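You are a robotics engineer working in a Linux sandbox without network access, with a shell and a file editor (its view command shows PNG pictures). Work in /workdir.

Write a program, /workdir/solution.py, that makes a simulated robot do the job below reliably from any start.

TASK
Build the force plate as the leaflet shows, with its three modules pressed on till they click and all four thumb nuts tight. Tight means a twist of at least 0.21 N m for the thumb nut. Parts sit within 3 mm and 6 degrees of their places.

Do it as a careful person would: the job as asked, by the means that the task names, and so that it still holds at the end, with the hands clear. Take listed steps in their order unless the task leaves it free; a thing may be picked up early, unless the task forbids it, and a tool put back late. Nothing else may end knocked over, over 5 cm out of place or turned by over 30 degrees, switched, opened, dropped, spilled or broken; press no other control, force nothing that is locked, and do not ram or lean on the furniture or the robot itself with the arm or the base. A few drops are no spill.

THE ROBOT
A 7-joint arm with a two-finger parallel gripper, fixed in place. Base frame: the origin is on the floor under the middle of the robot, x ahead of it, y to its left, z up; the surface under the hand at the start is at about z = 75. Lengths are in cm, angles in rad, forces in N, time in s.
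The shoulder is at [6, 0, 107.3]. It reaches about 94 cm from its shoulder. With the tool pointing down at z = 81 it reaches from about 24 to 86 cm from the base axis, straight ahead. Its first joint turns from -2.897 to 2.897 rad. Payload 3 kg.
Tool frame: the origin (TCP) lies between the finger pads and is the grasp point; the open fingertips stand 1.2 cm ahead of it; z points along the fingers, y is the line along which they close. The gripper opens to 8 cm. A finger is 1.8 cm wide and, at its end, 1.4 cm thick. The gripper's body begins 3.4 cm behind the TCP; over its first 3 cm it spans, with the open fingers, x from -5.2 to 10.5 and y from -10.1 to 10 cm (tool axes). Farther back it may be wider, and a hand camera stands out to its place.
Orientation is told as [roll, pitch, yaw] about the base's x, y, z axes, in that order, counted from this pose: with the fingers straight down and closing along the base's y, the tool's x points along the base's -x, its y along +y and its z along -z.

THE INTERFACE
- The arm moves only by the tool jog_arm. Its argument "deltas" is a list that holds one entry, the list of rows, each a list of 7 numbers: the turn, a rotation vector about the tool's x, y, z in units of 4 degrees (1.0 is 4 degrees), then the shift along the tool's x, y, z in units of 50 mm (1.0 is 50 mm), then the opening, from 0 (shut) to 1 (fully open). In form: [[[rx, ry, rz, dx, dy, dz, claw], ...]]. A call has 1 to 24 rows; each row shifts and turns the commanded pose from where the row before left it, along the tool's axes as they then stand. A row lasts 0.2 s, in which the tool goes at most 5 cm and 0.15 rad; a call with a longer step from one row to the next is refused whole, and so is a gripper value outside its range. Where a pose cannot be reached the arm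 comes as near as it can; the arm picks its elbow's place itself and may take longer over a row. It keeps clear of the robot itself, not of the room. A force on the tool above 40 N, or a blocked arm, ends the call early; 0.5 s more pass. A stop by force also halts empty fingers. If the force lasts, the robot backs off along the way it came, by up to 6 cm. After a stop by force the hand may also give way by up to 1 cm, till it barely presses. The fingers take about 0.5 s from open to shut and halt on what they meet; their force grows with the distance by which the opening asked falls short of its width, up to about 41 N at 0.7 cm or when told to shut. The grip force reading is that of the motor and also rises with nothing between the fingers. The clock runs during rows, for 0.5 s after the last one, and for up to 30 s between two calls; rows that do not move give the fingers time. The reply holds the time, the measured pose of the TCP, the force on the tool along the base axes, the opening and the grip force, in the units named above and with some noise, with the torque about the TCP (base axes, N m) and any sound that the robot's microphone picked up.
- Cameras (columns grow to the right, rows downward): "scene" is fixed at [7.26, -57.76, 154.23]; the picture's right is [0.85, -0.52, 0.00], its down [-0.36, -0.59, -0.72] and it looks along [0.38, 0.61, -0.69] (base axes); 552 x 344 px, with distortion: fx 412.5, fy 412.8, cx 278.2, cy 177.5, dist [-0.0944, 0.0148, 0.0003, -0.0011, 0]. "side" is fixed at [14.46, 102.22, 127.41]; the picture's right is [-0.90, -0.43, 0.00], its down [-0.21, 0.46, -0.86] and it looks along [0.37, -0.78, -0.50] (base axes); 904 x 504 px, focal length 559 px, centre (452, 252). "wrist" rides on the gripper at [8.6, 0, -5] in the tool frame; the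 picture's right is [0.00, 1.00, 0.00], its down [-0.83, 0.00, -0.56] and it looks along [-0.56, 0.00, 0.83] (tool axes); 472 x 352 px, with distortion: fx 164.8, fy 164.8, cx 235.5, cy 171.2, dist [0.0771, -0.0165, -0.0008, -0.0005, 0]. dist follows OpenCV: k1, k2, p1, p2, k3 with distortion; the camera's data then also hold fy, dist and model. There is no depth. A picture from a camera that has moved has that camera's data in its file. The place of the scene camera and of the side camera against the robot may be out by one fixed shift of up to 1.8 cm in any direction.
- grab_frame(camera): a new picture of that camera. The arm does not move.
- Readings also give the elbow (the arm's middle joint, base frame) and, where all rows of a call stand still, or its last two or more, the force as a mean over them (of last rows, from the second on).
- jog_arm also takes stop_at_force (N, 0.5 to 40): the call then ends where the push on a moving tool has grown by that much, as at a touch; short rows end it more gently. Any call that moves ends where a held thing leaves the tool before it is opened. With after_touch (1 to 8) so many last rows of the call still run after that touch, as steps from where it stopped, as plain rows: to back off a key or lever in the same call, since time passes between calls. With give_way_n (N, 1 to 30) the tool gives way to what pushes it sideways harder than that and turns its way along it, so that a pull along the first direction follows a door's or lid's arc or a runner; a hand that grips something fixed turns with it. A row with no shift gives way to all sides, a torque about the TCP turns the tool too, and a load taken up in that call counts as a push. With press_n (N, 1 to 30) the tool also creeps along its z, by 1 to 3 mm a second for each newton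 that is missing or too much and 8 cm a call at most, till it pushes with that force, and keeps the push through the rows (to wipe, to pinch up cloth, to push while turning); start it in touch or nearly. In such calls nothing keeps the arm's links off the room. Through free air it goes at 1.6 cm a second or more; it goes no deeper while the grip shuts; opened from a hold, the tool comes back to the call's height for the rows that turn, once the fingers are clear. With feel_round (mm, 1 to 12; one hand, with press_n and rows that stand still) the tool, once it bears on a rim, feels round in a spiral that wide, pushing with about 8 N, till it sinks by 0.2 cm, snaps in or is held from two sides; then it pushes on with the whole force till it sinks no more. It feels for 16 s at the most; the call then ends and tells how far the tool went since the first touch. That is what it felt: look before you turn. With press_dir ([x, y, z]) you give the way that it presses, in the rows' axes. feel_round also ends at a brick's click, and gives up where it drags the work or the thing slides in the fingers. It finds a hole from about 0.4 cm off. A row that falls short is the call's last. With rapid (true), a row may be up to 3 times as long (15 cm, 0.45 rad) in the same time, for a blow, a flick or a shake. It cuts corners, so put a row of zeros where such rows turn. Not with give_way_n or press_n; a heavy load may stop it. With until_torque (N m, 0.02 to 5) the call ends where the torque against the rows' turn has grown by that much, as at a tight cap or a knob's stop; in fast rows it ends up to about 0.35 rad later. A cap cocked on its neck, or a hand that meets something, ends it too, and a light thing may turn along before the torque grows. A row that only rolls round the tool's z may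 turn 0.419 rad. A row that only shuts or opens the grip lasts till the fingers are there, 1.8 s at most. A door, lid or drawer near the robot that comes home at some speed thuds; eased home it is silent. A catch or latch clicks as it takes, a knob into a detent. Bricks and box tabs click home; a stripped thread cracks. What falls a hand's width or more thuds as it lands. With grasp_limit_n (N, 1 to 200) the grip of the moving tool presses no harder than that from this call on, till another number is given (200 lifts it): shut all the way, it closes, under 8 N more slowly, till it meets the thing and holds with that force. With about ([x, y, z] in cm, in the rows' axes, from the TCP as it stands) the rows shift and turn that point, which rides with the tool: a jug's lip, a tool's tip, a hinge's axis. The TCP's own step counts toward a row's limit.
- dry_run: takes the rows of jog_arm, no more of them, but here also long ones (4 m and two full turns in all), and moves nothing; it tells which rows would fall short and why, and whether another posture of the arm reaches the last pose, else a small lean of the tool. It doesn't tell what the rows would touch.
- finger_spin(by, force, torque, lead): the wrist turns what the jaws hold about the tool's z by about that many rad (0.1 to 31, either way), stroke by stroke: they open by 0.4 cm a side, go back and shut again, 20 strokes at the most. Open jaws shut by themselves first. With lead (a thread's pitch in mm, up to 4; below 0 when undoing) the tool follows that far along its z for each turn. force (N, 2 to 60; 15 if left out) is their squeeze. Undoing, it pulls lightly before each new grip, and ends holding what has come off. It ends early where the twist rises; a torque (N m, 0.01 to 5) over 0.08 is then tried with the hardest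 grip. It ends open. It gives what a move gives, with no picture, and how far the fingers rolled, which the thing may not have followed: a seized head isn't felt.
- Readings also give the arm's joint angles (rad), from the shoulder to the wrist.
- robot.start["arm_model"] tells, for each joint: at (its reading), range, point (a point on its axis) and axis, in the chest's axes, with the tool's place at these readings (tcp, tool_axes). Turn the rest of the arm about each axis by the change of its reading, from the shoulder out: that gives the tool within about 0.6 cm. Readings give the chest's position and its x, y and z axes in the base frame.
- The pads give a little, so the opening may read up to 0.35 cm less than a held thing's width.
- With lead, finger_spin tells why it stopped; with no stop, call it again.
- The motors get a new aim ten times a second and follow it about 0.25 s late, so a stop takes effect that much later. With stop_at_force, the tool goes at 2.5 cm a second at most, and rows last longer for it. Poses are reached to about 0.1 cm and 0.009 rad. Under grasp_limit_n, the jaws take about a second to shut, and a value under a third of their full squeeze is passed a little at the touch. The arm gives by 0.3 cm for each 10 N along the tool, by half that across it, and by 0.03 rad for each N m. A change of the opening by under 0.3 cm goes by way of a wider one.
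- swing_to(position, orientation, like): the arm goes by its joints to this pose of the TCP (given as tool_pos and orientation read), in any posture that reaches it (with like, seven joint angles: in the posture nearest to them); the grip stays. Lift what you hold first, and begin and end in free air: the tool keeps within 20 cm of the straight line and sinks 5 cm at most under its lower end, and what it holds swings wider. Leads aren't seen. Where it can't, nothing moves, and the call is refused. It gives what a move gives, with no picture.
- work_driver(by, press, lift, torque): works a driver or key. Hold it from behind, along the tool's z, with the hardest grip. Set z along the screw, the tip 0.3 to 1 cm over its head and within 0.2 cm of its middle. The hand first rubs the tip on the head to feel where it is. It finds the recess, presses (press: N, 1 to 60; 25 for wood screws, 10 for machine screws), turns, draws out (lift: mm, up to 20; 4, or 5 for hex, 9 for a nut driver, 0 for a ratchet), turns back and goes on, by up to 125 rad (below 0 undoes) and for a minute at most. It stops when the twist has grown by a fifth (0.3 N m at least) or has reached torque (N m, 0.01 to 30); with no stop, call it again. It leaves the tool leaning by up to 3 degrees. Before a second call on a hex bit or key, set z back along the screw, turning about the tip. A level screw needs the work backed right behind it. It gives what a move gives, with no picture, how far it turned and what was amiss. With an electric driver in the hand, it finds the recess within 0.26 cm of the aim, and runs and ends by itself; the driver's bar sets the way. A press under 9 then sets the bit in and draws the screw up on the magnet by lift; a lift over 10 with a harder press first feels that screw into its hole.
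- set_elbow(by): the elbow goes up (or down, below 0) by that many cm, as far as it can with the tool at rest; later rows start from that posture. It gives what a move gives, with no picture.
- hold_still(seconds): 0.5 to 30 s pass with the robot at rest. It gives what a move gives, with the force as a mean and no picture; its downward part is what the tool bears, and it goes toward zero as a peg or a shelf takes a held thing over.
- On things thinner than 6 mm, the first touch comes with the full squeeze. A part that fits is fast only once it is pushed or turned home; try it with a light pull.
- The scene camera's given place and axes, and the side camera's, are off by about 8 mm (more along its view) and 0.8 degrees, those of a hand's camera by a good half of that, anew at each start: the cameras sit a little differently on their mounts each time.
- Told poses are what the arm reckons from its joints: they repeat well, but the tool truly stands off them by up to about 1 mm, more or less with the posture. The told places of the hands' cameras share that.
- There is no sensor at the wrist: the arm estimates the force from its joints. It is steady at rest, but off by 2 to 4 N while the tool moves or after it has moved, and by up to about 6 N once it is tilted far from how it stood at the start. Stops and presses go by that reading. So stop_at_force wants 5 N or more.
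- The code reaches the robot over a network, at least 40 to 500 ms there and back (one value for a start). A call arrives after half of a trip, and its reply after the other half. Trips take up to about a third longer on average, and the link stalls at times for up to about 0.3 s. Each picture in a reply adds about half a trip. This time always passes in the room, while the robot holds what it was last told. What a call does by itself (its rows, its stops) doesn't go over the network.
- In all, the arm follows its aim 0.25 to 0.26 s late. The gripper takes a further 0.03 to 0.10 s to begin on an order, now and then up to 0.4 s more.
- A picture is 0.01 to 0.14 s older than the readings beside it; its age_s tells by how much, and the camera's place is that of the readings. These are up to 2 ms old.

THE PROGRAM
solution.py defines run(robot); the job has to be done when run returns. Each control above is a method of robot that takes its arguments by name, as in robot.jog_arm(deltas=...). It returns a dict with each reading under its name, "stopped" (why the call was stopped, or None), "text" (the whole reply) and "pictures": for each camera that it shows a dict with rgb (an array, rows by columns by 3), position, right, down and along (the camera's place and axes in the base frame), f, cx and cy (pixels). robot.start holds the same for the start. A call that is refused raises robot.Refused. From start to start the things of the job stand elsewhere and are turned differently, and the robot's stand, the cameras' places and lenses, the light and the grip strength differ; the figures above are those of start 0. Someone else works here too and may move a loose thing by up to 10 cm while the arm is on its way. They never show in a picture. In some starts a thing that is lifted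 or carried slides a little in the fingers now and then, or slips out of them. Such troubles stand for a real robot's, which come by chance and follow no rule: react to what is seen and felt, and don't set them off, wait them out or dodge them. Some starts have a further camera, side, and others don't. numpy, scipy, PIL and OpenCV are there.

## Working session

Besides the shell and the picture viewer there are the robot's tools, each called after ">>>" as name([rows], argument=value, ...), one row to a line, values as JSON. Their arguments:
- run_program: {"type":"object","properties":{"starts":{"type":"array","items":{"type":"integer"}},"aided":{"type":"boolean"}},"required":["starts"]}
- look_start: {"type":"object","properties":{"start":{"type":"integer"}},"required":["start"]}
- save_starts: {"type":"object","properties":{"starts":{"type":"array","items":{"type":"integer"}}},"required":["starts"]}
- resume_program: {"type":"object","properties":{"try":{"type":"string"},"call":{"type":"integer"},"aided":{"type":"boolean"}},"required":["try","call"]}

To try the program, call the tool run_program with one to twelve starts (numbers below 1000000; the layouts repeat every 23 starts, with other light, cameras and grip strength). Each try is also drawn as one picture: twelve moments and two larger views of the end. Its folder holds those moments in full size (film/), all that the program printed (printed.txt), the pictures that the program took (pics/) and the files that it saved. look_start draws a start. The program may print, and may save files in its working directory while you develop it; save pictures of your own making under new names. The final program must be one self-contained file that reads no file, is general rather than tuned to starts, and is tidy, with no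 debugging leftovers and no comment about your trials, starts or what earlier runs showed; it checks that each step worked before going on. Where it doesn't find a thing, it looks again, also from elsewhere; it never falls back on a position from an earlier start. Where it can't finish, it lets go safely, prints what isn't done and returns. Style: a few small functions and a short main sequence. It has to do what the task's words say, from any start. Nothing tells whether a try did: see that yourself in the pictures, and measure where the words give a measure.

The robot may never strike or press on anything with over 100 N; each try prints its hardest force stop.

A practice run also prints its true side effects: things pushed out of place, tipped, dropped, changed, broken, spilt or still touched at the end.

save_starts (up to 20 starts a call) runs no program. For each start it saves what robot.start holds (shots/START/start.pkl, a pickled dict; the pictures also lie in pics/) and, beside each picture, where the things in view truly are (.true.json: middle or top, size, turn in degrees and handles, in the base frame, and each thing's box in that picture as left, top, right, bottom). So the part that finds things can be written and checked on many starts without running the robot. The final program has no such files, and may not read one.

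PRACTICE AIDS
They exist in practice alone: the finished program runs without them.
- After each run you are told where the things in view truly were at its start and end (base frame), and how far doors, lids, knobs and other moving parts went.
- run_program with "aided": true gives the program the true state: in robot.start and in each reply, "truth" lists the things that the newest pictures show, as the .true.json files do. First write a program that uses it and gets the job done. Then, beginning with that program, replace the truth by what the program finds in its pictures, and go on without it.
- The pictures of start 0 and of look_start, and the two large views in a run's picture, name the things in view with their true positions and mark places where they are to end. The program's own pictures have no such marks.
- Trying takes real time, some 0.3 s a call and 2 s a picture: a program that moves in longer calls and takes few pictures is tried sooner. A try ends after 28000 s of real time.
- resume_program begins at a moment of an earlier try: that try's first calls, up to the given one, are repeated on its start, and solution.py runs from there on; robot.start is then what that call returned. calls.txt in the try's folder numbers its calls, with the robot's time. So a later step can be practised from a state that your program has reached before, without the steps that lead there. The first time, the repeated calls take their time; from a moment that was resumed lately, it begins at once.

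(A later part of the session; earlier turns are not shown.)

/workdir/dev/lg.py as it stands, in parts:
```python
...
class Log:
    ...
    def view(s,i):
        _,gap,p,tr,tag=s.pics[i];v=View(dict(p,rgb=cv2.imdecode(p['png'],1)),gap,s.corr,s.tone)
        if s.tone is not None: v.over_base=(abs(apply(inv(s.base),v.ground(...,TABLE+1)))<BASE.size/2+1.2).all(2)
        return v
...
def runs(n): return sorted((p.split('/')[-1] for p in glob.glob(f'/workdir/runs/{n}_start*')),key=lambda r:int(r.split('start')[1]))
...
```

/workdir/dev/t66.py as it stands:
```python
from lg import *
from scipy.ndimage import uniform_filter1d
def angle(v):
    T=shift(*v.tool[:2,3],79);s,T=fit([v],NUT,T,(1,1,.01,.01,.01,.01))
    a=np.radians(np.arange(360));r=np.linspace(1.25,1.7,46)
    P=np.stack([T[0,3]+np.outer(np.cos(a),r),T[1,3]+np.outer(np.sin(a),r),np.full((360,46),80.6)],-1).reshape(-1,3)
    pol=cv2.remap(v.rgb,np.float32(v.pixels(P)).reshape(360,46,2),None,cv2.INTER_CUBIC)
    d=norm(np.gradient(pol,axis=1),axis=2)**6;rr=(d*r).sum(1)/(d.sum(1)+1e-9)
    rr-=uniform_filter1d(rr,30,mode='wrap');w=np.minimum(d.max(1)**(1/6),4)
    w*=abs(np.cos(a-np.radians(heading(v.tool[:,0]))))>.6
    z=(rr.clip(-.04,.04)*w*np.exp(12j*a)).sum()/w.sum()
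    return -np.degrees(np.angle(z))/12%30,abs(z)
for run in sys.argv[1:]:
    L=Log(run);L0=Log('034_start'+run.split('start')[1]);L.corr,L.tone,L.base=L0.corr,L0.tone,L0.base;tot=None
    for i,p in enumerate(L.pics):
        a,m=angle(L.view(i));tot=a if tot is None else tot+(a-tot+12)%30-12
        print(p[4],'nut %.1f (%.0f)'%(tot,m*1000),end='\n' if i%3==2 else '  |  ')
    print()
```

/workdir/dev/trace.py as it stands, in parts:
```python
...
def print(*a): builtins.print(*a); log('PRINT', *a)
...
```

>>> run_program(starts=[121,122,123,124,125,126,127,128,129,130,131])

```text
start 121: the program ran to its end; ended at 1355 s after 834 calls; force stops 1, the hardest at 40 N; side effects: none; picture: runs/041_start121/film.png
truly, at the start (base frame, cm): force plate base middle [38.2, 46.6, 77.6], turned -48.0 degrees; load ring middle [55.6, 16.1, 76.1], turned 161.0 degrees; load ring middle [37.7, 18.3, 76.1], turned 156.0 degrees; load ring middle [61.3, 1.7, 76.1], turned 175.0 degrees; load ring middle [69.3, 10.2, 76.1], turned 159.0 degrees; deck plate middle [24.4, 73.7, 77.6], turned 22.0 degrees; fence peg middle [51.0, 9.3, 76.8], turned -9.0 degrees; fence peg middle [51.9, 51.9, 76.8], turned 174.0 degrees; fence peg middle [79.0, 32.8, 76.8], turned 159.0 degrees; fence peg middle [57.8, 21.5, 76.8], turned 29.0 degrees; vibration sensor middle [92.8, 19.2, 77.1], turned -81.0 degrees; vibration sensor middle [74.3, 33.8, 75.9], turned -53.0 degrees; backing board middle [12.2, 53.9, 75.6], turned 51.0 degrees; pine test piece middle [28.7, 33.0, 77.2], turned -70.0 degrees; amplifier module middle [46.6, 15.2, 75.9], turned 134.0 degrees; battery module middle [37.4, 26.3, 76.5], turned -45.0 degrees
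truly, at the end (base frame, cm): force plate base middle [38.0, 46.4, 77.6], turned -48.0 degrees; load ring middle [35.6, 58.4, 77.3], turned -154.0 degrees; load ring middle [43.4, 37.1, 77.3], turned -177.0 degrees; load ring middle [29.4, 52.8, 77.3], turned -115.0 degrees; load ring middle [49.6, 42.8, 77.3], turned -161.0 degrees; deck plate middle [39.5, 47.8, 80.0], turned -48.0 degrees; fence peg middle [44.1, 47.2, 79.5], turned 32.0 degrees; fence peg middle [39.6, 43.1, 79.5], turned -159.0 degrees; fence peg middle [34.8, 48.3, 79.5], turned -113.0 degrees; fence peg middle [39.3, 52.5, 79.5], turned 72.0 degrees; vibration sensor middle [46.5, 40.0, 79.9], turned 108.0 degrees; vibration sensor middle [32.4, 55.5, 79.9], turned 161.0 degrees; backing board middle [39.5, 47.8, 79.6], turned 133.0 degrees; pine test piece middle [39.5, 47.7, 82.4], turned -48.0 degrees; amplifier module middle [39.5, 47.8, 77.1], turned 132.0 degrees; battery module middle [29.8, 44.7, 77.8], turned -49.0 degrees
The force plate is built.

start 122: the program ran to its end; ended at 1404 s after 800 calls; force stops 1, the hardest at 40 N; side effects: none; picture: runs/041_start122/film.png
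truly, at the start (base frame, cm): force plate base middle [35.4, 49.5, 77.6], turned -45.0 degrees; load ring middle [56.9, 30.1, 76.1], turned -108.0 degrees; load ring middle [30.8, 31.6, 76.1], turned -6.0 degrees; load ring middle [45.4, 20.3, 76.1], turned -167.0 degrees; load ring middle [70.7, 15.6, 76.1], turned -9.0 degrees; deck plate middle [20.4, 82.6, 77.4], turned -148.0 degrees; fence peg middle [39.1, 63.4, 76.8], turned 137.0 degrees; fence peg middle [48.1, 10.7, 76.8], turned -160.0 degrees; fence peg middle [59.3, 47.9, 75.7], turned -53.0 degrees; fence peg middle [51.1, 25.9, 76.8], turned -115.0 degrees; vibration sensor middle [68.7, 40.2, 77.1], turned 31.0 degrees; vibration sensor middle [53.0, 53.8, 77.1], turned -151.0 degrees; backing board middle [-2.0, 70.0, 75.6], turned 103.0 degrees; pine test piece middle [11.5, 61.6, 77.2], turned -86.0 degrees; amplifier module middle [24.3, 37.3, 75.9], turned -141.0 degrees; battery module middle [65.4, 23.2, 76.5], turned 0.0 degrees
truly, at the end (base frame, cm): force plate base middle [35.3, 49.5, 77.6], turned -45.0 degrees; load ring middle [32.3, 61.3, 77.3], turned -78.0 degrees; load ring middle [26.4, 55.3, 77.3], turned 12.0 degrees; load ring middle [47.1, 46.3, 77.3], turned -167.0 degrees; load ring middle [41.1, 40.4, 77.3], turned 20.0 degrees; deck plate middle [36.7, 50.9, 80.0], turned 135.0 degrees; fence peg middle [32.0, 51.2, 79.5], turned -178.0 degrees; fence peg middle [36.4, 55.6, 79.5], turned -100.0 degrees; fence peg middle [41.4, 50.6, 79.5], turned -163.0 degrees; fence peg middle [37.1, 46.2, 79.5], turned -69.0 degrees; vibration sensor middle [29.3, 58.4, 79.9], turned 150.0 degrees; vibration sensor middle [44.1, 43.5, 79.9], turned -3.0 degrees; backing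 board middle [36.7, 51.0, 79.6], turned 136.0 degrees; pine test piece middle [36.7, 50.9, 82.4], turned -44.0 degrees; amplifier module middle [36.7, 50.9, 77.1], turned -45.0 degrees; battery module middle [27.2, 47.3, 77.8], turned -46.0 degrees
load ring: it is not seen where it was; trying again
The force plate is built.

start 123: the program ran to its end; ended at 2145 s after 1273 calls; force stops 10, the hardest at 40 N; side effects: none; picture: runs/041_start123/film.png
truly, at the start (base frame, cm): force plate base middle [45.2, 19.7, 77.6], turned -92.0 degrees; load ring middle [66.6, -17.2, 76.1], turned -19.0 degrees; load ring middle [58.9, -30.1, 76.1], turned -174.0 degrees; load ring middle [73.6, -11.2, 76.1], turned 87.0 degrees; load ring middle [53.7, -4.2, 76.1], turned -70.0 degrees; deck plate middle [47.5, 60.2, 78.1], turned 163.0 degrees; fence peg middle [58.4, 7.6, 76.8], turned 96.0 degrees; fence peg middle [35.9, -20.0, 76.8], turned 76.0 degrees; fence peg middle [54.8, -12.8, 76.8], turned -125.0 degrees; fence peg middle [49.0, -2.9, 76.8], turned 159.0 degrees; vibration sensor middle [45.3, -22.9, 77.1], turned -107.0 degrees; vibration sensor middle [40.2, -28.7, 77.1], turned 149.0 degrees; backing board middle [41.5, 68.3, 75.6], turned 17.0 degrees; pine test piece middle [40.5, 42.3, 77.2], turned 86.0 degrees; amplifier module middle [30.1, 26.3, 75.9], turned -61.0 degrees; battery module middle [34.2, -31.8, 76.5], turned -3.0 degrees
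truly, at the end (base frame, cm): force plate base middle [44.2, 20.1, 77.6], turned -92.0 degrees; load ring middle [41.8, 9.7, 77.3], turned 25.0 degrees; load ring middle [42.3, 30.7, 77.3], turned -113.0 degrees; load ring middle [50.7, 30.4, 77.3], turned 115.0 degrees; load ring middle [50.1, 9.5, 77.3], turned -41.0 degrees; deck plate middle [46.3, 20.1, 80.0], turned 88.0 degrees; fence peg middle [49.5, 23.6, 79.5], turned 124.0 degrees; fence peg middle [49.2, 16.5, 79.5], turned 134.0 degrees; fence peg middle [43.3, 23.9, 79.5], turned -83.0 degrees; fence peg middle [43.1, 16.7, 79.5], turned -174.0 degrees; vibration sensor middle [46.0, 9.7, 79.9], turned 11.0 degrees; vibration sensor middle [46.7, 30.7, 79.9], turned -77.0 degrees; backing board middle [46.3, 20.1, 79.6], turned -92.0 degrees; pine test piece middle [46.3, 20.1, 82.4], turned 88.0 degrees; amplifier module middle [46.2, 20.1, 77.1], turned -91.0 degrees; battery module middle [37.1, 24.5, 77.8], turned -91.0 degrees
thumb nut: it has left its stud; trying again
thumb nut: it has left its stud; trying again
thumb nut: the arm has come to the end of its reach; trying again
thumb nut: the arm has come to the end of its reach; trying again
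thumb nut: the arm has come to the end of its reach; trying again
thumb nut: the arm has come to the end of its reach; trying again
thumb nut: the arm has come to the end of its reach; trying again
The force plate is built.

start 124: the program ran to its end; ended at 1213 s after 821 calls; force stops 0; side effects: none; picture: runs/041_start124/film.png
truly, at the start (base frame, cm): force plate base middle [56.0, 26.0, 77.6], turned -89.0 degrees; load ring middle [58.0, -1.6, 76.1], turned 94.0 degrees; load ring middle [70.1, 27.4, 76.1], turned 14.0 degrees; load ring middle [50.0, -2.5, 76.1], turned -42.0 degrees; load ring middle [42.5, -12.9, 76.1], turned -78.0 degrees; deck plate middle [48.1, 72.3, 77.8], turned -18.0 degrees; fence peg middle [59.6, -9.3, 76.8], turned 19.0 degrees; fence peg middle [36.9, 26.4, 76.8], turned -143.0 degrees; fence peg middle [73.4, 10.3, 76.8], turned 62.0 degrees; fence peg middle [74.2, 17.9, 76.8], turned 117.0 degrees; vibration sensor middle [39.8, 11.8, 77.1], turned 26.0 degrees; vibration sensor middle [67.6, -25.9, 77.1], turned -123.0 degrees; backing board middle [44.2, 68.2, 75.6], turned -99.0 degrees; pine test piece middle [47.8, 50.3, 77.2], turned -118.0 degrees; amplifier module middle [39.2, 34.7, 75.9], turned 42.0 degrees; battery module middle [51.4, -13.7, 76.5], turned -6.0 degrees
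truly, at the end (base frame, cm): force plate base middle [55.9, 26.0, 77.6], turned -89.0 degrees; load ring middle [61.9, 36.6, 77.3], turned 128.0 degrees; load ring middle [53.8, 15.5, 77.3], turned 57.0 degrees; load ring middle [53.5, 36.5, 77.3], turned -7.0 degrees; load ring middle [62.2, 15.7, 77.3], turned -42.0 degrees; deck plate middle [57.9, 26.1, 80.0], turned -89.0 degrees; fence peg middle [54.7, 29.6, 79.5], turned 63.0 degrees; fence peg middle [61.0, 22.5, 79.5], turned -165.0 degrees; fence peg middle [54.9, 22.4, 79.5], turned 108.0 degrees; fence peg middle [60.8, 29.8, 79.5], turned 134.0 degrees; vibration sensor middle [57.7, 36.6, 79.9], turned 99.0 degrees; vibration sensor middle [58.1, 15.6, 79.9], turned -3.0 degrees; backing board middle [57.9, 26.1, 79.6], turned -89.0 degrees; pine test piece middle [57.8, 26.0, 82.4], turned -89.0 degrees; amplifier module middle [57.9, 26.1, 77.1], turned 91.0 degrees; battery module middle [48.4, 30.1, 77.7], turned -89.0 degrees
deck plate: it slipped out of the fingers; trying again
The force plate is built.

start 125: the program ran to its end; ended at 1405 s after 812 calls; force stops 2, the hardest at 40 N; side effects: none; picture: runs/041_start125/film.png
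truly, at the start (base frame, cm): force plate base middle [54.5, 27.9, 77.6], turned -94.0 degrees; load ring middle [38.3, 24.3, 76.1], turned 35.0 degrees; load ring middle [37.8, 2.3, 76.1], turned -127.0 degrees; load ring middle [34.3, -24.9, 76.1], turned -40.0 degrees; load ring middle [71.9, -23.2, 76.1], turned 128.0 degrees; deck plate middle [59.8, 65.6, 77.7], turned -177.0 degrees; fence peg middle [49.7, 3.7, 76.8], turned 31.0 degrees; fence peg middle [72.6, 13.5, 76.8], turned 22.0 degrees; fence peg middle [57.8, 9.2, 76.8], turned 40.0 degrees; fence peg middle [72.0, 2.8, 76.8], turned 2.0 degrees; vibration sensor middle [36.7, -7.5, 77.1], turned 4.0 degrees; vibration sensor middle [37.1, -16.5, 77.1], turned 97.0 degrees; backing board middle [40.7, 69.2, 75.6], turned 108.0 degrees; pine test piece middle [42.0, 47.8, 77.2], turned 173.0 degrees; amplifier module middle [39.3, 11.5, 75.9], turned 159.0 degrees; battery module middle [53.5, -27.3, 76.5], turned 113.0 degrees
truly, at the end (base frame, cm): force plate base middle [54.2, 27.8, 77.6], turned -94.0 degrees; load ring middle [61.2, 37.9, 77.3], turned 98.0 degrees; load ring middle [51.3, 17.6, 77.3], turned -172.0 degrees; load ring middle [59.6, 16.9, 77.3], turned 19.0 degrees; load ring middle [52.9, 38.4, 77.3], turned -159.0 degrees; deck plate middle [56.2, 27.7, 80.0], turned 86.0 degrees; fence peg middle [52.9, 24.3, 79.5], turned 56.0 degrees; fence peg middle [59.0, 23.9, 79.5], turned 79.0 degrees; fence peg middle [53.4, 31.5, 79.5], turned 53.0 degrees; fence peg middle [59.5, 31.1, 79.5], turned 43.0 degrees; vibration sensor middle [56.9, 38.2, 79.9], turned 149.0 degrees; vibration sensor middle [55.4, 17.3, 79.9], turned -151.0 degrees; backing board middle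 [56.2, 27.7, 79.6], turned 86.0 degrees; pine test piece middle [56.1, 27.6, 82.4], turned 86.0 degrees; amplifier module middle [56.2, 27.7, 77.1], turned -94.0 degrees; battery module middle [47.2, 32.6, 77.8], turned 86.0 degrees
load ring: it slipped out of the fingers; trying again
The force plate is built.

start 126: the program ran to its end; ended at 1196 s after 800 calls; force stops 0; side effects: none; picture: runs/041_start126/film.png
truly, at the start (base frame, cm): force plate base middle [31.7, 45.1, 77.6], turned -52.0 degrees; load ring middle [57.2, 15.0, 76.1], turned 69.0 degrees; load ring middle [50.4, 0.2, 76.1], turned -41.0 degrees; load ring middle [62.5, 1.2, 76.1], turned -94.0 degrees; load ring middle [61.0, 42.0, 76.1], turned -29.0 degrees; deck plate middle [12.9, 74.8, 77.9], turned 45.0 degrees; fence peg middle [52.2, 10.1, 76.8], turned -160.0 degrees; fence peg middle [63.8, 18.5, 76.8], turned -142.0 degrees; fence peg middle [47.8, 5.6, 76.8], turned -54.0 degrees; fence peg middle [54.7, 4.4, 76.8], turned 146.0 degrees; vibration sensor middle [81.3, 25.6, 77.1], turned 24.0 degrees; vibration sensor middle [50.7, 24.1, 77.1], turned -66.0 degrees; backing board middle [3.2, 51.6, 75.6], turned -97.0 degrees; pine test piece middle [22.8, 28.2, 77.2], turned 124.0 degrees; amplifier module middle [43.3, 20.4, 75.9], turned -137.0 degrees; battery module middle [48.9, 32.1, 76.5], turned -138.0 degrees
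truly, at the end (base frame, cm): force plate base middle [31.7, 45.1, 77.6], turned -52.0 degrees; load ring middle [23.5, 52.1, 77.3], turned 122.0 degrees; load ring middle [43.0, 40.6, 77.3], turned -3.0 degrees; load ring middle [30.2, 57.2, 77.3], turned -32.0 degrees; load ring middle [36.3, 35.4, 77.3], turned 23.0 degrees; deck plate middle [33.3, 46.3, 80.0], turned -52.0 degrees; fence peg middle [33.1, 41.7, 79.5], turned -108.0 degrees; fence peg middle [28.7, 47.3, 79.5], turned -91.0 degrees; fence peg middle [37.9, 45.4, 79.5], turned -16.0 degrees; fence peg middle [33.5, 51.0, 79.5], turned -131.0 degrees; vibration sensor middle [26.8, 54.7, 79.9], turned 166.0 degrees; vibration sensor middle [39.7, 38.1, 79.9], turned 33.0 degrees; backing board middle [33.3, 46.3, 79.6], turned -53.0 degrees; pine test piece middle [33.4, 46.3, 82.4], turned 128.0 degrees; amplifier module middle [33.3, 46.3, 77.1], turned -52.0 degrees; battery module middle [23.3, 43.9, 77.7], turned 127.0 degrees
thumb nut: it slipped out of the fingers; trying again
The force plate is built.

start 127: the program ran to its end; ended at 1308 s after 830 calls; force stops 1, the hardest at 40 N; side effects: none; picture: runs/041_start127/film.png
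truly, at the start (base frame, cm): force plate base middle [63.5, 31.7, 77.6], turned -112.0 degrees; load ring middle [80.0, -9.1, 76.1], turned -172.0 degrees; load ring middle [55.3, -6.3, 76.1], turned 177.0 degrees; load ring middle [45.9, 23.5, 76.1], turned 67.0 degrees; load ring middle [83.1, -14.7, 76.1], turned 7.0 degrees; deck plate middle [64.9, 67.5, 78.2], turned -126.0 degrees; fence peg middle [61.9, 4.9, 76.8], turned 25.0 degrees; fence peg middle [55.0, 8.0, 76.8], turned 62.0 degrees; fence peg middle [59.2, -11.7, 76.8], turned -79.0 degrees; fence peg middle [73.0, -20.2, 76.8], turned 149.0 degrees; vibration sensor middle [58.1, -1.1, 77.1], turned -171.0 degrees; vibration sensor middle [55.1, 12.1, 77.1], turned 162.0 degrees; backing board middle [46.9, 70.8, 75.6], turned -122.0 degrees; pine test piece middle [44.7, 57.2, 77.2], turned 153.0 degrees; amplifier module middle [62.4, -5.7, 75.9], turned -175.0 degrees; battery module middle [63.0, -24.2, 76.5], turned -83.0 degrees
truly, at the end (base frame, cm): force plate base middle [63.3, 31.7, 77.6], turned -112.0 degrees; load ring middle [65.2, 19.6, 77.3], turned -149.0 degrees; load ring middle [65.2, 42.3, 77.3], turned -124.0 degrees; load ring middle [73.0, 39.1, 77.3], turned -56.0 degrees; load ring middle [57.4, 22.7, 77.3], turned 84.0 degrees; deck plate middle [65.1, 30.9, 80.0], turned -112.0 degrees; fence peg middle [66.6, 26.4, 79.5], turned 46.0 degrees; fence peg middle [63.7, 35.4, 79.5], turned 86.0 degrees; fence peg middle [69.3, 33.0, 79.5], turned -40.0 degrees; fence peg middle [60.9, 28.7, 79.5], turned -173.0 degrees; vibration sensor middle [61.2, 21.1, 79.9], turned -105.0 degrees; vibration sensor middle [69.0, 40.6, 79.9], turned -147.0 degrees; backing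 board middle [65.1, 30.8, 79.6], turned 68.0 degrees; pine test piece middle [65.1, 30.7, 82.4], turned 68.0 degrees; amplifier module middle [65.2, 30.9, 77.1], turned -112.0 degrees; battery module middle [58.0, 38.3, 77.7], turned -112.0 degrees
load ring: it is not seen where it was; trying again
The force plate is built.

start 128: the program ran to its end; ended at 1145 s after 774 calls; force stops 0; side effects: none; picture: runs/041_start128/film.png
truly, at the start (base frame, cm): force plate base middle [45.2, 39.3, 77.6], turned -49.0 degrees; load ring middle [63.5, 22.9, 76.1], turned -127.0 degrees; load ring middle [66.7, 10.3, 76.1], turned -56.0 degrees; load ring middle [46.4, 17.2, 76.1], turned 104.0 degrees; load ring middle [80.7, -0.8, 76.1], turned -99.0 degrees; deck plate middle [27.8, 79.4, 78.1], turned -85.0 degrees; fence peg middle [62.6, 15.8, 76.8], turned 159.0 degrees; fence peg middle [80.0, 27.4, 76.8], turned -21.0 degrees; fence peg middle [57.1, 49.5, 76.8], turned -165.0 degrees; fence peg middle [65.6, 40.9, 76.8], turned 161.0 degrees; vibration sensor middle [68.4, 20.7, 77.1], turned 28.0 degrees; vibration sensor middle [74.7, 13.3, 77.1], turned -73.0 degrees; backing board middle [8.7, 61.0, 75.6], turned -151.0 degrees; pine test piece middle [21.8, 51.3, 77.2], turned -120.0 degrees; amplifier module middle [24.4, 37.3, 75.9], turned 151.0 degrees; battery module middle [62.9, -0.3, 76.5], turned 128.0 degrees
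truly, at the end (base frame, cm): force plate base middle [45.1, 39.2, 77.6], turned -49.0 degrees; load ring middle [42.9, 51.2, 77.3], turned -131.0 degrees; load ring middle [56.6, 35.4, 77.3], turned -29.0 degrees; load ring middle [50.3, 29.8, 77.3], turned 115.0 degrees; load ring middle [36.5, 45.6, 77.3], turned -42.0 degrees; deck plate middle [46.5, 40.4, 80.0], turned 131.0 degrees; fence peg middle [46.5, 45.1, 79.5], turned -147.0 degrees; fence peg middle [51.2, 39.8, 79.5], turned -29.0 degrees; fence peg middle [41.9, 41.1, 79.5], turned -109.0 degrees; fence peg middle [46.6, 35.7, 79.5], turned -114.0 degrees; vibration sensor middle [39.6, 48.3, 79.9], turned 145.0 degrees; vibration sensor middle [53.5, 32.5, 79.9], turned -138.0 degrees; backing board middle [46.7, 40.5, 79.6], turned 131.0 degrees; pine test piece middle [46.6, 40.4, 82.4], turned -49.0 degrees; amplifier module middle [46.6, 40.5, 77.1], turned 131.0 degrees; battery module middle [36.8, 37.5, 77.8], turned 131.0 degrees
The force plate is built.

start 129: the program ran to its end; ended at 1250 s after 790 calls; force stops 0; side effects: none; picture: runs/041_start129/film.png
truly, at the start (base frame, cm): force plate base middle [39.8, 53.6, 77.6], turned 137.0 degrees; load ring middle [74.4, 37.2, 76.1], turned -26.0 degrees; load ring middle [84.4, 17.7, 76.1], turned 55.0 degrees; load ring middle [57.4, 19.6, 76.1], turned 168.0 degrees; load ring middle [36.2, 26.1, 76.1], turned 66.0 degrees; deck plate middle [5.3, 83.8, 76.6], turned -146.0 degrees; fence peg middle [32.5, 40.5, 76.8], turned 120.0 degrees; fence peg middle [29.3, 28.8, 76.8], turned 90.0 degrees; fence peg middle [57.8, 47.8, 76.8], turned 84.0 degrees; fence peg middle [49.3, 23.7,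 76.8], turned -59.0 degrees; vibration sensor middle [60.3, 25.0, 77.1], turned -73.0 degrees; vibration sensor middle [50.6, 31.0, 77.1], turned -85.0 degrees; backing board middle [22.5, 43.0, 75.6], turned -64.0 degrees; pine test piece middle [5.3, 61.4, 77.2], turned -12.0 degrees; amplifier module middle [56.3, 34.0, 75.9], turned -43.0 degrees; battery module middle [70.9, 17.4, 76.5], turned 73.0 degrees
truly, at the end (base frame, cm): force plate base middle [39.7, 53.4, 77.6], turned 136.0 degrees; load ring middle [33.6, 62.2, 77.3], turned -55.0 degrees; load ring middle [43.0, 41.6, 77.3], turned 178.0 degrees; load ring middle [27.8, 56.1, 77.3], turned -146.0 degrees; load ring middle [48.8, 47.8, 77.3], turned 67.0 degrees; deck plate middle [38.3, 52.0, 80.0], turned 136.0 degrees; fence peg middle [38.8, 47.4, 79.5], turned -178.0 degrees; fence peg middle [33.7, 52.3, 79.5], turned 107.0 degrees; fence peg middle [37.9, 56.7, 79.5], turned 41.0 degrees; fence peg middle [43.1, 51.7, 79.5], turned -30.0 degrees; vibration sensor middle [30.7, 59.3, 79.9], turned 34.0 degrees; vibration sensor middle [46.0, 44.8, 79.9], turned -160.0 degrees; backing board middle [38.4, 52.1, 79.6], turned -43.0 degrees; pine test piece middle [38.4, 52.1, 82.4], turned -44.0 degrees; amplifier module middle [38.3, 51.9, 77.1], turned -44.0 degrees; battery module middle [47.8, 55.8, 77.8], turned -44.0 degrees
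The force plate is built.

start 130: the program ran to its end; ended at 1443 s after 895 calls; force stops 1, the hardest at 40 N; side effects: none; picture: runs/041_start130/film.png
truly, at the start (base frame, cm): force plate base middle [42.4, 35.4, 77.6], turned -45.0 degrees; load ring middle [74.5, 33.9, 76.1], turned -88.0 degrees; load ring middle [83.5, 7.5, 76.1], turned -42.0 degrees; load ring middle [53.7, 44.9, 76.1], turned -68.0 degrees; load ring middle [64.1, 19.4, 76.1], turned -96.0 degrees; deck plate middle [21.8, 60.0, 78.1], turned -69.0 degrees; fence peg middle [34.3, 17.9, 76.8], turned -106.0 degrees; fence peg middle [49.8, 0.1, 76.8], turned -147.0 degrees; fence peg middle [57.9, 0.7, 76.8], turned 87.0 degrees; fence peg middle [70.7, 8.0, 76.8], turned -165.0 degrees; vibration sensor middle [67.9, 31.6, 77.1], turned -172.0 degrees; vibration sensor middle [80.2, 22.4, 77.1], turned 111.0 degrees; backing board middle [1.3, 65.9, 75.6], turned 49.0 degrees; pine test piece middle [14.2, 42.7, 77.2], turned -38.0 degrees; amplifier module middle [63.4, -5.8, 75.9], turned 64.0 degrees; battery module middle [74.8, -5.6, 76.5], turned -100.0 degrees
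truly, at the end (base frame, cm): force plate base middle [42.2, 35.3, 77.6], turned -45.0 degrees; load ring middle [33.3, 41.2, 77.3], turned -73.0 degrees; load ring middle [54.0, 32.3, 77.3], turned 106.0 degrees; load ring middle [48.0, 26.4, 77.3], turned 22.0 degrees; load ring middle [39.3, 47.2, 77.3], turned -51.0 degrees; deck plate middle [43.7, 36.8, 80.0], turned 135.0 degrees; fence peg middle [39.0, 37.1, 79.5], turned -90.0 degrees; fence peg middle [44.1, 32.1, 79.5], turned -72.0 degrees; fence peg middle [48.3, 36.4, 79.5], turned 131.0 degrees; fence peg middle [43.3, 41.5, 79.5], turned -91.0 degrees; vibration sensor middle [51.1, 29.3, 79.9], turned 141.0 degrees; vibration sensor middle [36.2, 44.2, 79.9], turned -132.0 degrees; backing board middle [43.7, 36.8, 79.6], turned 135.0 degrees; pine test piece middle [43.7, 36.8, 82.4], turned -45.0 degrees; amplifier module middle [43.6, 36.8, 77.1], turned 135.0 degrees; battery module middle [34.1, 33.2, 77.8], turned -46.0 degrees
thumb nut: it turns without getting tight; trying again
The force plate is built.

start 131: the program ran to its end; ended at 1550 s after 992 calls; force stops 3, the hardest at 40 N; side effects: none; picture: runs/041_start131/film.png
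truly, at the start (base frame, cm): force plate base middle [47.3, 35.9, 77.6], turned -3.0 degrees; load ring middle [45.5, 4.8, 76.1], turned -30.0 degrees; load ring middle [42.8, -3.3, 76.1], turned -154.0 degrees; load ring middle [54.0, -12.6, 76.1], turned -88.0 degrees; load ring middle [81.9, -5.4, 76.1], turned 75.0 degrees; deck plate middle [45.9, 76.1, 77.4], turned -159.0 degrees; fence peg middle [42.0, 14.2, 76.8], turned -19.0 degrees; fence peg middle [50.2, -2.6, 76.8], turned -154.0 degrees; fence peg middle [51.0, 8.1, 76.8], turned -83.0 degrees; fence peg middle [37.8, 21.7, 76.8], turned -148.0 degrees; vibration sensor middle [66.9, -15.0, 77.1], turned -17.0 degrees; vibration sensor middle [75.1, 2.0, 77.1], turned 153.0 degrees; backing board middle [39.4, 68.2, 75.6], turned -76.0 degrees; pine test piece middle [42.3, 52.5, 77.2], turned 151.0 degrees; amplifier module middle [39.2, -22.2, 75.9], turned -104.0 degrees; battery module middle [32.3, 2.1, 76.5], turned -11.0 degrees
truly, at the end (base frame, cm): force plate base middle [47.0, 35.9, 77.6], turned -4.0 degrees; load ring middle [57.9, 41.4, 77.3], turned -1.0 degrees; load ring middle [36.9, 42.7, 77.3], turned -98.0 degrees; load ring middle [36.5, 34.3, 77.3], turned 5.0 degrees; load ring middle [57.4, 33.1, 77.3], turned 113.0 degrees; deck plate middle [47.2, 37.9, 80.0], turned 177.0 degrees; fence peg middle [43.5, 35.0, 79.5], turned -5.0 degrees; fence peg middle [50.6, 34.6, 79.5], turned -112.0 degrees; fence peg middle [51.0, 40.8, 79.5], turned -57.0 degrees; fence peg middle [43.8, 41.1, 79.5], turned -139.0 degrees; vibration sensor middle [36.7, 38.5, 79.9], turned -109.0 degrees; vibration sensor middle [57.7, 37.3, 79.9], turned 103.0 degrees; backing board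 middle [47.3, 37.9, 79.6], turned -3.0 degrees; pine test piece middle [47.3, 37.9, 82.4], turned 177.0 degrees; amplifier module middle [47.2, 37.9, 77.1], turned -4.0 degrees; battery module middle [42.4, 28.8, 77.7], turned 176.0 degrees
load ring: it slipped out of the fingers; trying again
deck plate: it is not seen where it was; trying again
vibration sensor: it slipped out of the fingers; trying again
vibration sensor: it slipped out of the fingers; trying again
The force plate is built.
```

```bash
cd /workdir/dev; cat > t68.py <<'EOF'
import sys
args=sys.argv[1:];sys.argv=sys.argv[:1]
from t66 import *
for run in runs(args[0]):
    L=Log(run);txt=open(f'../runs/{run}/out.txt').read();g=np.percentile([float(x) for x in re.findall(r' g 2\.[89]\d* (\S+)',txt)],70);print(run,round(g),end=': ');tot=None
    for i,p in enumerate(L.pics):
        if not p[4].startswith('NUT'):
            if tot is not None: print('|',end=' ')
            tot=None;continue
        a,m=angle(L.view(i))
        if tot is None: tot=a0=a
        tot+=(a-tot+12)%30-12;print('%s:%.0f%s'%(p[4][3:],tot-a0,'?'*bool(m<.005)),end=' ')
    print()
EOF
python t68.py 041; cd ../runs; grep "passed its limit" 041*/out.txt | cut -c10-175
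```

```text
041_start121 30: u102:0 u4:4 u6:9 P:14 P:15 P56:16 P:16 | u60:0? u157:16? u126:10 u9:14 u29:14 u2:15 P:14 P:14 P:17 | u38:0? u113:16? u119:16 u2:18 u52:18 P:21 P:21 P:24 | u128:0? u114:-11 u5:-13 u3:-9 P:-9 P:-7 P:-6 | 
041_start122 27: u133:0 u2:0 u64:0 P:3 P:3 P:6 | u114:0 u2:-1 u34:0 P:-0 P:1 P:2 | u95:0 u6:2 u29:2 P:1 P:4 P:6 | u102:0 u4:3 u5:-1 P:4 P:7 P:7 | 
041_start123 22: u180:0 u90:-3 u95:-1 | u65:0 u68:-0 u33:-1 u47:1 u78:1 u110:2 u165:2 u23:2 u36:1 u47:4 u86:2 u132:4 u101:4 u51:3 u71:-6? | u39:0 u14:1 u121:0 u42:-1 u59:-0 u75:0 u45:-1 u51:0 u70:-0 u38:7 u155:-2 u222:0 u155:1 u76:2 u99:1 u37:2 u54:-6? P:-13 P:-3 P:6 | u119:0 u64:1 u3:-1 u27:-5 P:0 P:5 P:7 | u196:0 u86:2 u123:4 u78:6 P:9 P:9 P:11 | u219:0 u10:2 u187:6 u48:4 u178:5 u151:7? u77:6 u76:8 P:9 P:10 P:9 | 
041_start124 35: u128:0? u121:-11 u9:-2 u3:-2 P:0 P:-1 P:-1 | u66:0 u167:-0? u126:-7 u0:-5 u-0:-5 P:-2 P:-2 P:0 | u145:0 u90:-4? u35:3 u96:20 u40:32 u2:33 P:34 P:34 P:35 | u40:0? u104:16 u2:19 u2:18 P:19 P:21 P:23? | 
041_start125 26: u119:0 u1:0 u0:0 P:1 P:5 P:6 | u121:0 u2:-2 u24:1 P:4 P:9 P:8 | u104:0 u2:1 u1:0 P:5 P:4 P:6 | u109:0 u1:2 u2:0 P:4 P:7 P51:6 P:6 | 
041_start126 36: u102:0 u2:0 u3:-1 P:-2 P:0 P:1 | u129:0 u3:3 u1:0 P:3 P:6 P:6 | u96:0 u3:2 u4:5 P:8 P:7 P:7 | u124:0 u1:2 u2:-2 P:-3 P:1 P:4 | 
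041_start127 25: u147:0? u90:4 u32:4 u86:6 u59:5 u93:5 P:8 P:6 P:5 | u198:0 u167:5 u172:6 P:10 P:10 P:11 | u195:0 u137:0 P:4 P24:3 P:5? | u170:0 u63:6 u53:3 P:4 P:4 P:8 | 
041_start128 29: u99:0 u14:15 u4:18 P:20 P:24 P:22 | u129:0 u92:5 u9:1 u0:1 P:3 P:6 P:8 | u138:0 u3:4 u3:7 P:14 P:14 P:16 | u206:0? u173:1 u2:-1 u1:1 P:3 P:3 P:5 | 
041_start129 28: u99:0 u6:7 u2:6? P:9 P:10 P:12 | u86:0 u14:16 u5:15 P:18 P:18 P:22 | u97:0 u4:-0 u89:-0 u12:1 u2:-0 P:1 P:5 P:5 | u117:0 u2:1 u1:2 P:4 P:5 P:9 | 
041_start130 22: u130:0 u4:0 u30:0 P:5 P:9 P:8 | u121:0 u72:-0 u8:-2 P:5 P:4 P:5 | u106:0 u36:-1 u84:2 u61:1 u37:4 P:5 P:7 P60:8 P:10 | P:0 P:1 P:4 | u123:0 u242:4 u244:2 u151:1 u123:2 u120:2 u270:3 P:2 P:1 P:4 | 
041_start131 37: u122:0 u2:2 u2:6 P:11 P:11 P34:11 P:14 | u118:0 u1:2 u2:4 P:6 P19:6 P:5? | u81:0? u199:13 u205:2? u99:1? u88:-8 u151:-5 u10:-4 u23:11? P:18 P:17 P:17 | u162:0 u105:-1 u6:7 u1:6 P:13 P:12 P72:14 P:16 | 
121/out.txt: #281 4  437.4 [29.31, 52.81, 80.84] [0.005, -0.002, 1.752] F [0.1, -0.7, 0.0] T [0.02, 0.14, 0.2] g 2.86 30.3 q [-0.3, 2.1, 0.3, 0.5, -0.8] stopped in ro
122/out.txt: #350 1  607.6 [32.13, 61.37, 80.9] [0.004, 0.0, 2.285] F [0.5, -1.7, -1.2] T [0.11, 0.07, 0.05] g 2.86 26.7 q [0.1, 1.7, -0.1, 0.7, -1.1] stopped in row 
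123/out.txt: #323 1  532.1 [43.35, 30.19, 80.9] [0.003, 0.002, 2.177] F [-2.9, -0.2, -2.3] T [0.1, -0.14, -0.01] g 3.31 0.0 q [0.5, 2.4, -0.5, 0.4, -1.2] stopped in r
123/out.txt: #389 17 {'until_torque': 0.26} 636.4 [43.22, 30.46, 80.78] [0.002, 0.002, 0.949] F [-3.2, 0.0, -3.0] T [0.3, -0.31, 0.07] g 2.93 22.3 q [0.3, 2.4, -0.2, 
123/out.txt: #440 11 {'until_torque': 0.26} 712.1 [42.95, 30.35, 80.69] [0.004, 0.005, 1.193] F [0.4, -0.2, -1.5] T [0.03, 0.11, -0.14] g 2.89 22.4 q [0.3, 2.4, -0.3,
123/out.txt: #454 1  733.3 [42.98, 30.55, 80.9] [0.01, 0.0, 2.6] F [-2.1, -1.9, -1.2] T [0.09, -0.15, -0.13] g 3.34 0.4 q [0.6, 2.4, -0.6, 0.4, -1.5] stopped in row 1
123/out.txt: #505 11 {'until_torque': 0.26} 806.8 [42.82, 30.45, 80.83] [0.002, 0.004, 0.764] F [-2.0, -0.1, -2.2] T [0.29, 0.05, -0.1] g 2.93 21.6 q [0.2, 2.5, -0.2,
123/out.txt: #552 17 {'until_torque': 0.26} 875.8 [42.66, 30.53, 80.73] [0.005, 0.006, 1.126] F [-2.5, -0.6, -2.2] T [-0.02, -0.51, -0.12] g 2.89 22.5 q [0.3, 2.4, -0
123/out.txt: #572 17 {'until_torque': 0.26} 909.8 [42.79, 30.18, 80.79] [0.005, 0.003, 2.112] F [-2.7, 0.6, -2.2] T [0.04, -0.54, -0.12] g 2.89 22.1 q [0.5, 2.4, -0.5
123/out.txt: #900 1  1513.9 [42.4, 9.59, 80.92] [-0.002, 0.0, -2.89] F [-1.7, -1.0, -0.8] T [0.17, -0.16, -0.19] g 2.93 21.8 q [0.7, 2.8, -0.5, 0.3, -2.8] stopped in 
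123/out.txt: #916 17 {'until_torque': 0.26} 1548.1 [42.18, 9.76, 80.77] [0.004, 0.003, 1.253] F [-1.2, 0.7, -0.8] T [0.02, -0.01, -0.06] g 2.96 22.3 q [0.3, 2.8, -0.2
123/out.txt: #1042 17 {'until_torque': 0.26} 1771.0 [50.43, 9.58, 80.86] [0.0, 0.004, 0.721] F [-2.7, 1.8, -2.1] T [0.02, -0.14, -0.04] g 2.93 21.8 q [-0.3, 2.5, 0.3,
125/out.txt: #498 1  873.7 [51.47, 17.59, 80.86] [0.006, 0.0, 1.656] F [1.6, 1.5, -0.6] T [-0.08, 0.19, -0.03] g 2.85 26.1 q [-0.6, 2.4, 0.5, 0.4, -1.7] stopped in ro
125/out.txt: #608 4  1062.2 [59.72, 17.09, 80.88] [0.0, -0.005, 0.994] F [-0.9, 0.7, -0.5] T [-0.25, 0.16, -0.1] g 2.89 26.3 q [-0.1, 2.2, 0.1, 0.5, -0.7] stopped in 
127/out.txt: #525 4  856.3 [57.45, 22.72, 80.86] [0.004, -0.002, 1.567] F [0.9, -0.5, -0.3] T [0.04, -0.12, -0.17] g 2.94 24.9 q [0.1, 2.2, -0.0, 0.5, -1.1] stopped i
130/out.txt: #492 4  765.5 [48.22, 26.56, 80.85] [0.003, 0.0, 1.088] F [3.1, -0.1, 1.9] T [-0.16, -0.01, 0.17] g 2.88 21.7 q [-0.1, 2.4, 0.1, 0.4, -0.6] stopped in ro
131/out.txt: #366 4  560.0 [36.61, 34.23, 80.92] [0.002, 0.002, 1.827] F [-4.2, -3.9, -0.5] T [0.45, -0.39, 0.16] g 2.92 37.1 q [2.1, 2.4, 1.1, 0.6, -1.7] stopped in 
131/out.txt: #463 4  718.8 [37.04, 42.73, 80.86] [-0.003, 0.002, -2.521] F [-1.9, -2.2, -0.5] T [0.36, -0.05, 0.17] g 2.92 36.7 q [0.4, 2.3, -0.4, 0.5, -2.5] stopped 
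131/out.txt: #673 4  1044.7 [57.94, 41.48, 80.98] [0.003, -0.003, 0.997] F [0.2, -3.6, -1.2] T [0.22, 0.47, 0.2] g 2.92 36.7 q [-0.6, 1.7, 0.6, 0.8, -0.7] stopped in 
```

```bash
cd /workdir/runs; grep -n "^TIGHTEN\|^PRINT\|^PROUD thumb" 041_start123/out.txt | cut -c1-100 | head -50
```

```text
378:PROUD thumb nut 0.63 [0.91, 0.91]
379:TIGHTEN 6 thumb nut t 418.0 real 582 call 266
440:PRINT thumb nut: it has left its stud; trying again
449:PROUD thumb nut -0.13 [0.9, 0.37]
452:PROUD thumb nut -0.11 [0.9, 0.38]
453:TIGHTEN 6 thumb nut t 541.5 real 972 call 332
579:PRINT thumb nut: it has left its stud; trying again
588:PROUD thumb nut -0.12 [0.83, 0.53]
591:PROUD thumb nut -0.12 [0.82, 0.52]
592:TIGHTEN 6 thumb nut t 742.8 real 1306 call 463
734:PROUD thumb nut -0.05 [0.92, 0.35]
781:PROUD thumb nut 0.66 [0.93, 0.93]
782:TIGHTEN 7 thumb nut t 1002.1 real 1631 call 633
867:PROUD thumb nut -0.04 [0.91, 0.44]
892:PRINT thumb nut: the arm has come to the end of its reach; trying again
921:PRINT thumb nut: the arm has come to the end of its reach; trying again
950:PRINT thumb nut: the arm has come to the end of its reach; trying again
979:PRINT thumb nut: the arm has come to the end of its reach; trying again
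1008:PRINT thumb nut: the arm has come to the end of its reach; trying again
1061:PROUD thumb nut 0.68 [0.92, 0.92]
1062:TIGHTEN 8 thumb nut t 1414.3 real 2203 call 853
1153:PROUD thumb nut 0.1 [0.85, 0.33]
1200:PROUD thumb nut 0.69 [0.93, 0.93]
1201:TIGHTEN 9 thumb nut t 1633.8 real 2493 call 972
1305:PROUD thumb nut -0.08 [0.92, 0.39]
1647:PRINT The force plate is built.
```

```bash
cd /workdir; wc -l src/*.py; grep -n "^def \|^class \|    def " src/p4.py; sed -n '/^def free_arc/,/^def fetch/p' src/p4.py
```

```text
  622 src/p1.py
  300 src/p2.py
  427 src/p3.py
  298 src/p4.py
 1647 total
3:def approach(bench, kind, view, pose, goal):
25:def take(arm, grasp):
38:def shove(bench, kind, view, pose):
49:def in_hand(view, grasp):
62:def carry(bench, targets, height):
71:def set_down(bench):
80:def put_back(bench):
93:def line_up(bench, host, seat):
104:def work_in(arm, kind, goal):
121:def start_thread(bench):
130:def put_in(bench, step):
146:def standing_proud(bench, step, nearby=False):
164:def press_home(bench, step):
180:def free_arc(bench, place):
190:def stroke(arm, place, arc, angle, **options):
205:def tighten(bench, step):
227:def make_fast(bench, step):
241:def is_on_seat(kind, pose, goal):
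246:def fetch(bench, step, view, pose):
258:def mount(bench, step):
287:def run(robot):
def free_arc(bench, place):
    """The ends of the widest range of twist through which the hand can turn at this polar position."""
    twists, solids = np.arange(TWISTS[0], TWISTS[1] + 1, 15), bench.solids()
    free = twists[[bench.pose_cost(from_polar(*place, twist), NUT_OPENING, solids) < BARRED for twist in twists]]
    arc = max(np.split(free, np.flatnonzero(np.diff(free) > 15) + 1), key=len)
    if len(arc) < 3:
        raise Setback("the hand has no room to turn it")
    return arc[0], arc[-1]


def stroke(arm, place, arc, angle, **options):
    """Grip a nut, turn it by up to this angle and let go: (how far the hand turned, why it was stopped)."""
    if arm.twist < arc[0] + 85:
        arm.twist_to(arc[1])
    start = arm.twist
    arm.follow([from_polar(*place, start)], speed=6)
    arm.set_opening(0)
    if abs(arm.gap - NUT.grips[0][3]) > 0.3:
        arm.release()
        raise Setback("it has left its stud")
    stopped = arm.twist_to(max(start - angle, arc[0]), **options)
    arm.set_opening(NUT_OPENING)
    return start - arm.twist, stopped


def tighten(bench, step):
    """Screw a nut down till it resists three times running, then pull it up with the fingers slipping."""
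    arm, place = bench.arm, to_polar(shift(z=1.9) @ bench.place_of(step))[:3]
    arc = free_arc(bench, place)
    tool, arm.opening = from_polar(*place, arc[1]), NUT_OPENING
    if not bench.travel(shift(z=3.1) @ tool) or arm.lower(tool, 10) > 0.4:
        raise Setback("the hand cannot get round it")
    turns_left, stops, resisted = NUT.thread / THREAD_PITCH, 0, False
    while turns_left > -1.5 and stops < 3:
        angle, stopped = stroke(arm, place, arc, 360, sink=THREAD_PITCH, stride=16, until_torque=TIGHT + 0.05)
        turns_left -= max(angle, 20) / 360
        stops = stops * (angle < 75) + 1 if stopped and turns_left < 2 else 0
        resisted |= stops > 0
    for count in range(1, 7):
        _, stopped = stroke(arm, place, arc, 90)
        if count >= 3 and not stopped:      # a stop can jerk the nut back, so the last stroke must run through
            break
    arm.rise(4)
    if not resisted:
        raise Setback("it turns without getting tight")


def make_fast(bench, step):
    """Check that a part has been put in, and click or screw it home."""
    kind = step.kind
    height = standing_proud(bench, step, nearby=True)
    loose = kind.thread or kind.clicks and "snap" not in bench.arm.sounds or kind.slender and height > 0.25
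    if loose and height < np.inf:
        (tighten if kind.thread else press_home)(bench, step)
        height = standing_proud(bench, step, nearby=True)
    if height > (0.6 if kind.clicks else 0.4 if kind in (DECK, PINE) else 0.25):
        raise Setback("it stands proud of its seat" if height < np.inf else "it is not seen in its place")
    if kind.clicks and "snap" not in bench.arm.sounds:
        raise Setback("it has not clicked")


def is_on_seat(kind, pose, goal):
    x, y, z = (inv(goal) @ pose)[:3, 3]
    return pose[2, 2] > 0.99 and np.hypot(x, y) < (0.15 if kind.fenced else 0.3) and z < kind.perch


def fetch(bench, step, view, pose):
```

```bash
cd /workdir; ls runs | tail -15; cat dev/build.sh
```

```text
037_start111
038_start120
039_start111
040_start120
041_start121
041_start122
041_start123
041_start124
041_start125
041_start126
041_start127
041_start128
041_start129
041_start130
041_start131
cd /workdir; cat src/p1.py src/p2.py src/p3.py > solution.py; [ -f src/p4.py ] && cat src/p4.py >> solution.py; cp solution.py dev/sol.py
for p in "$@"; do cat dev/$p.py >> solution.py; done; python -c "import solution" && wc -l dev/sol.py; rm -rf __pycache__
```

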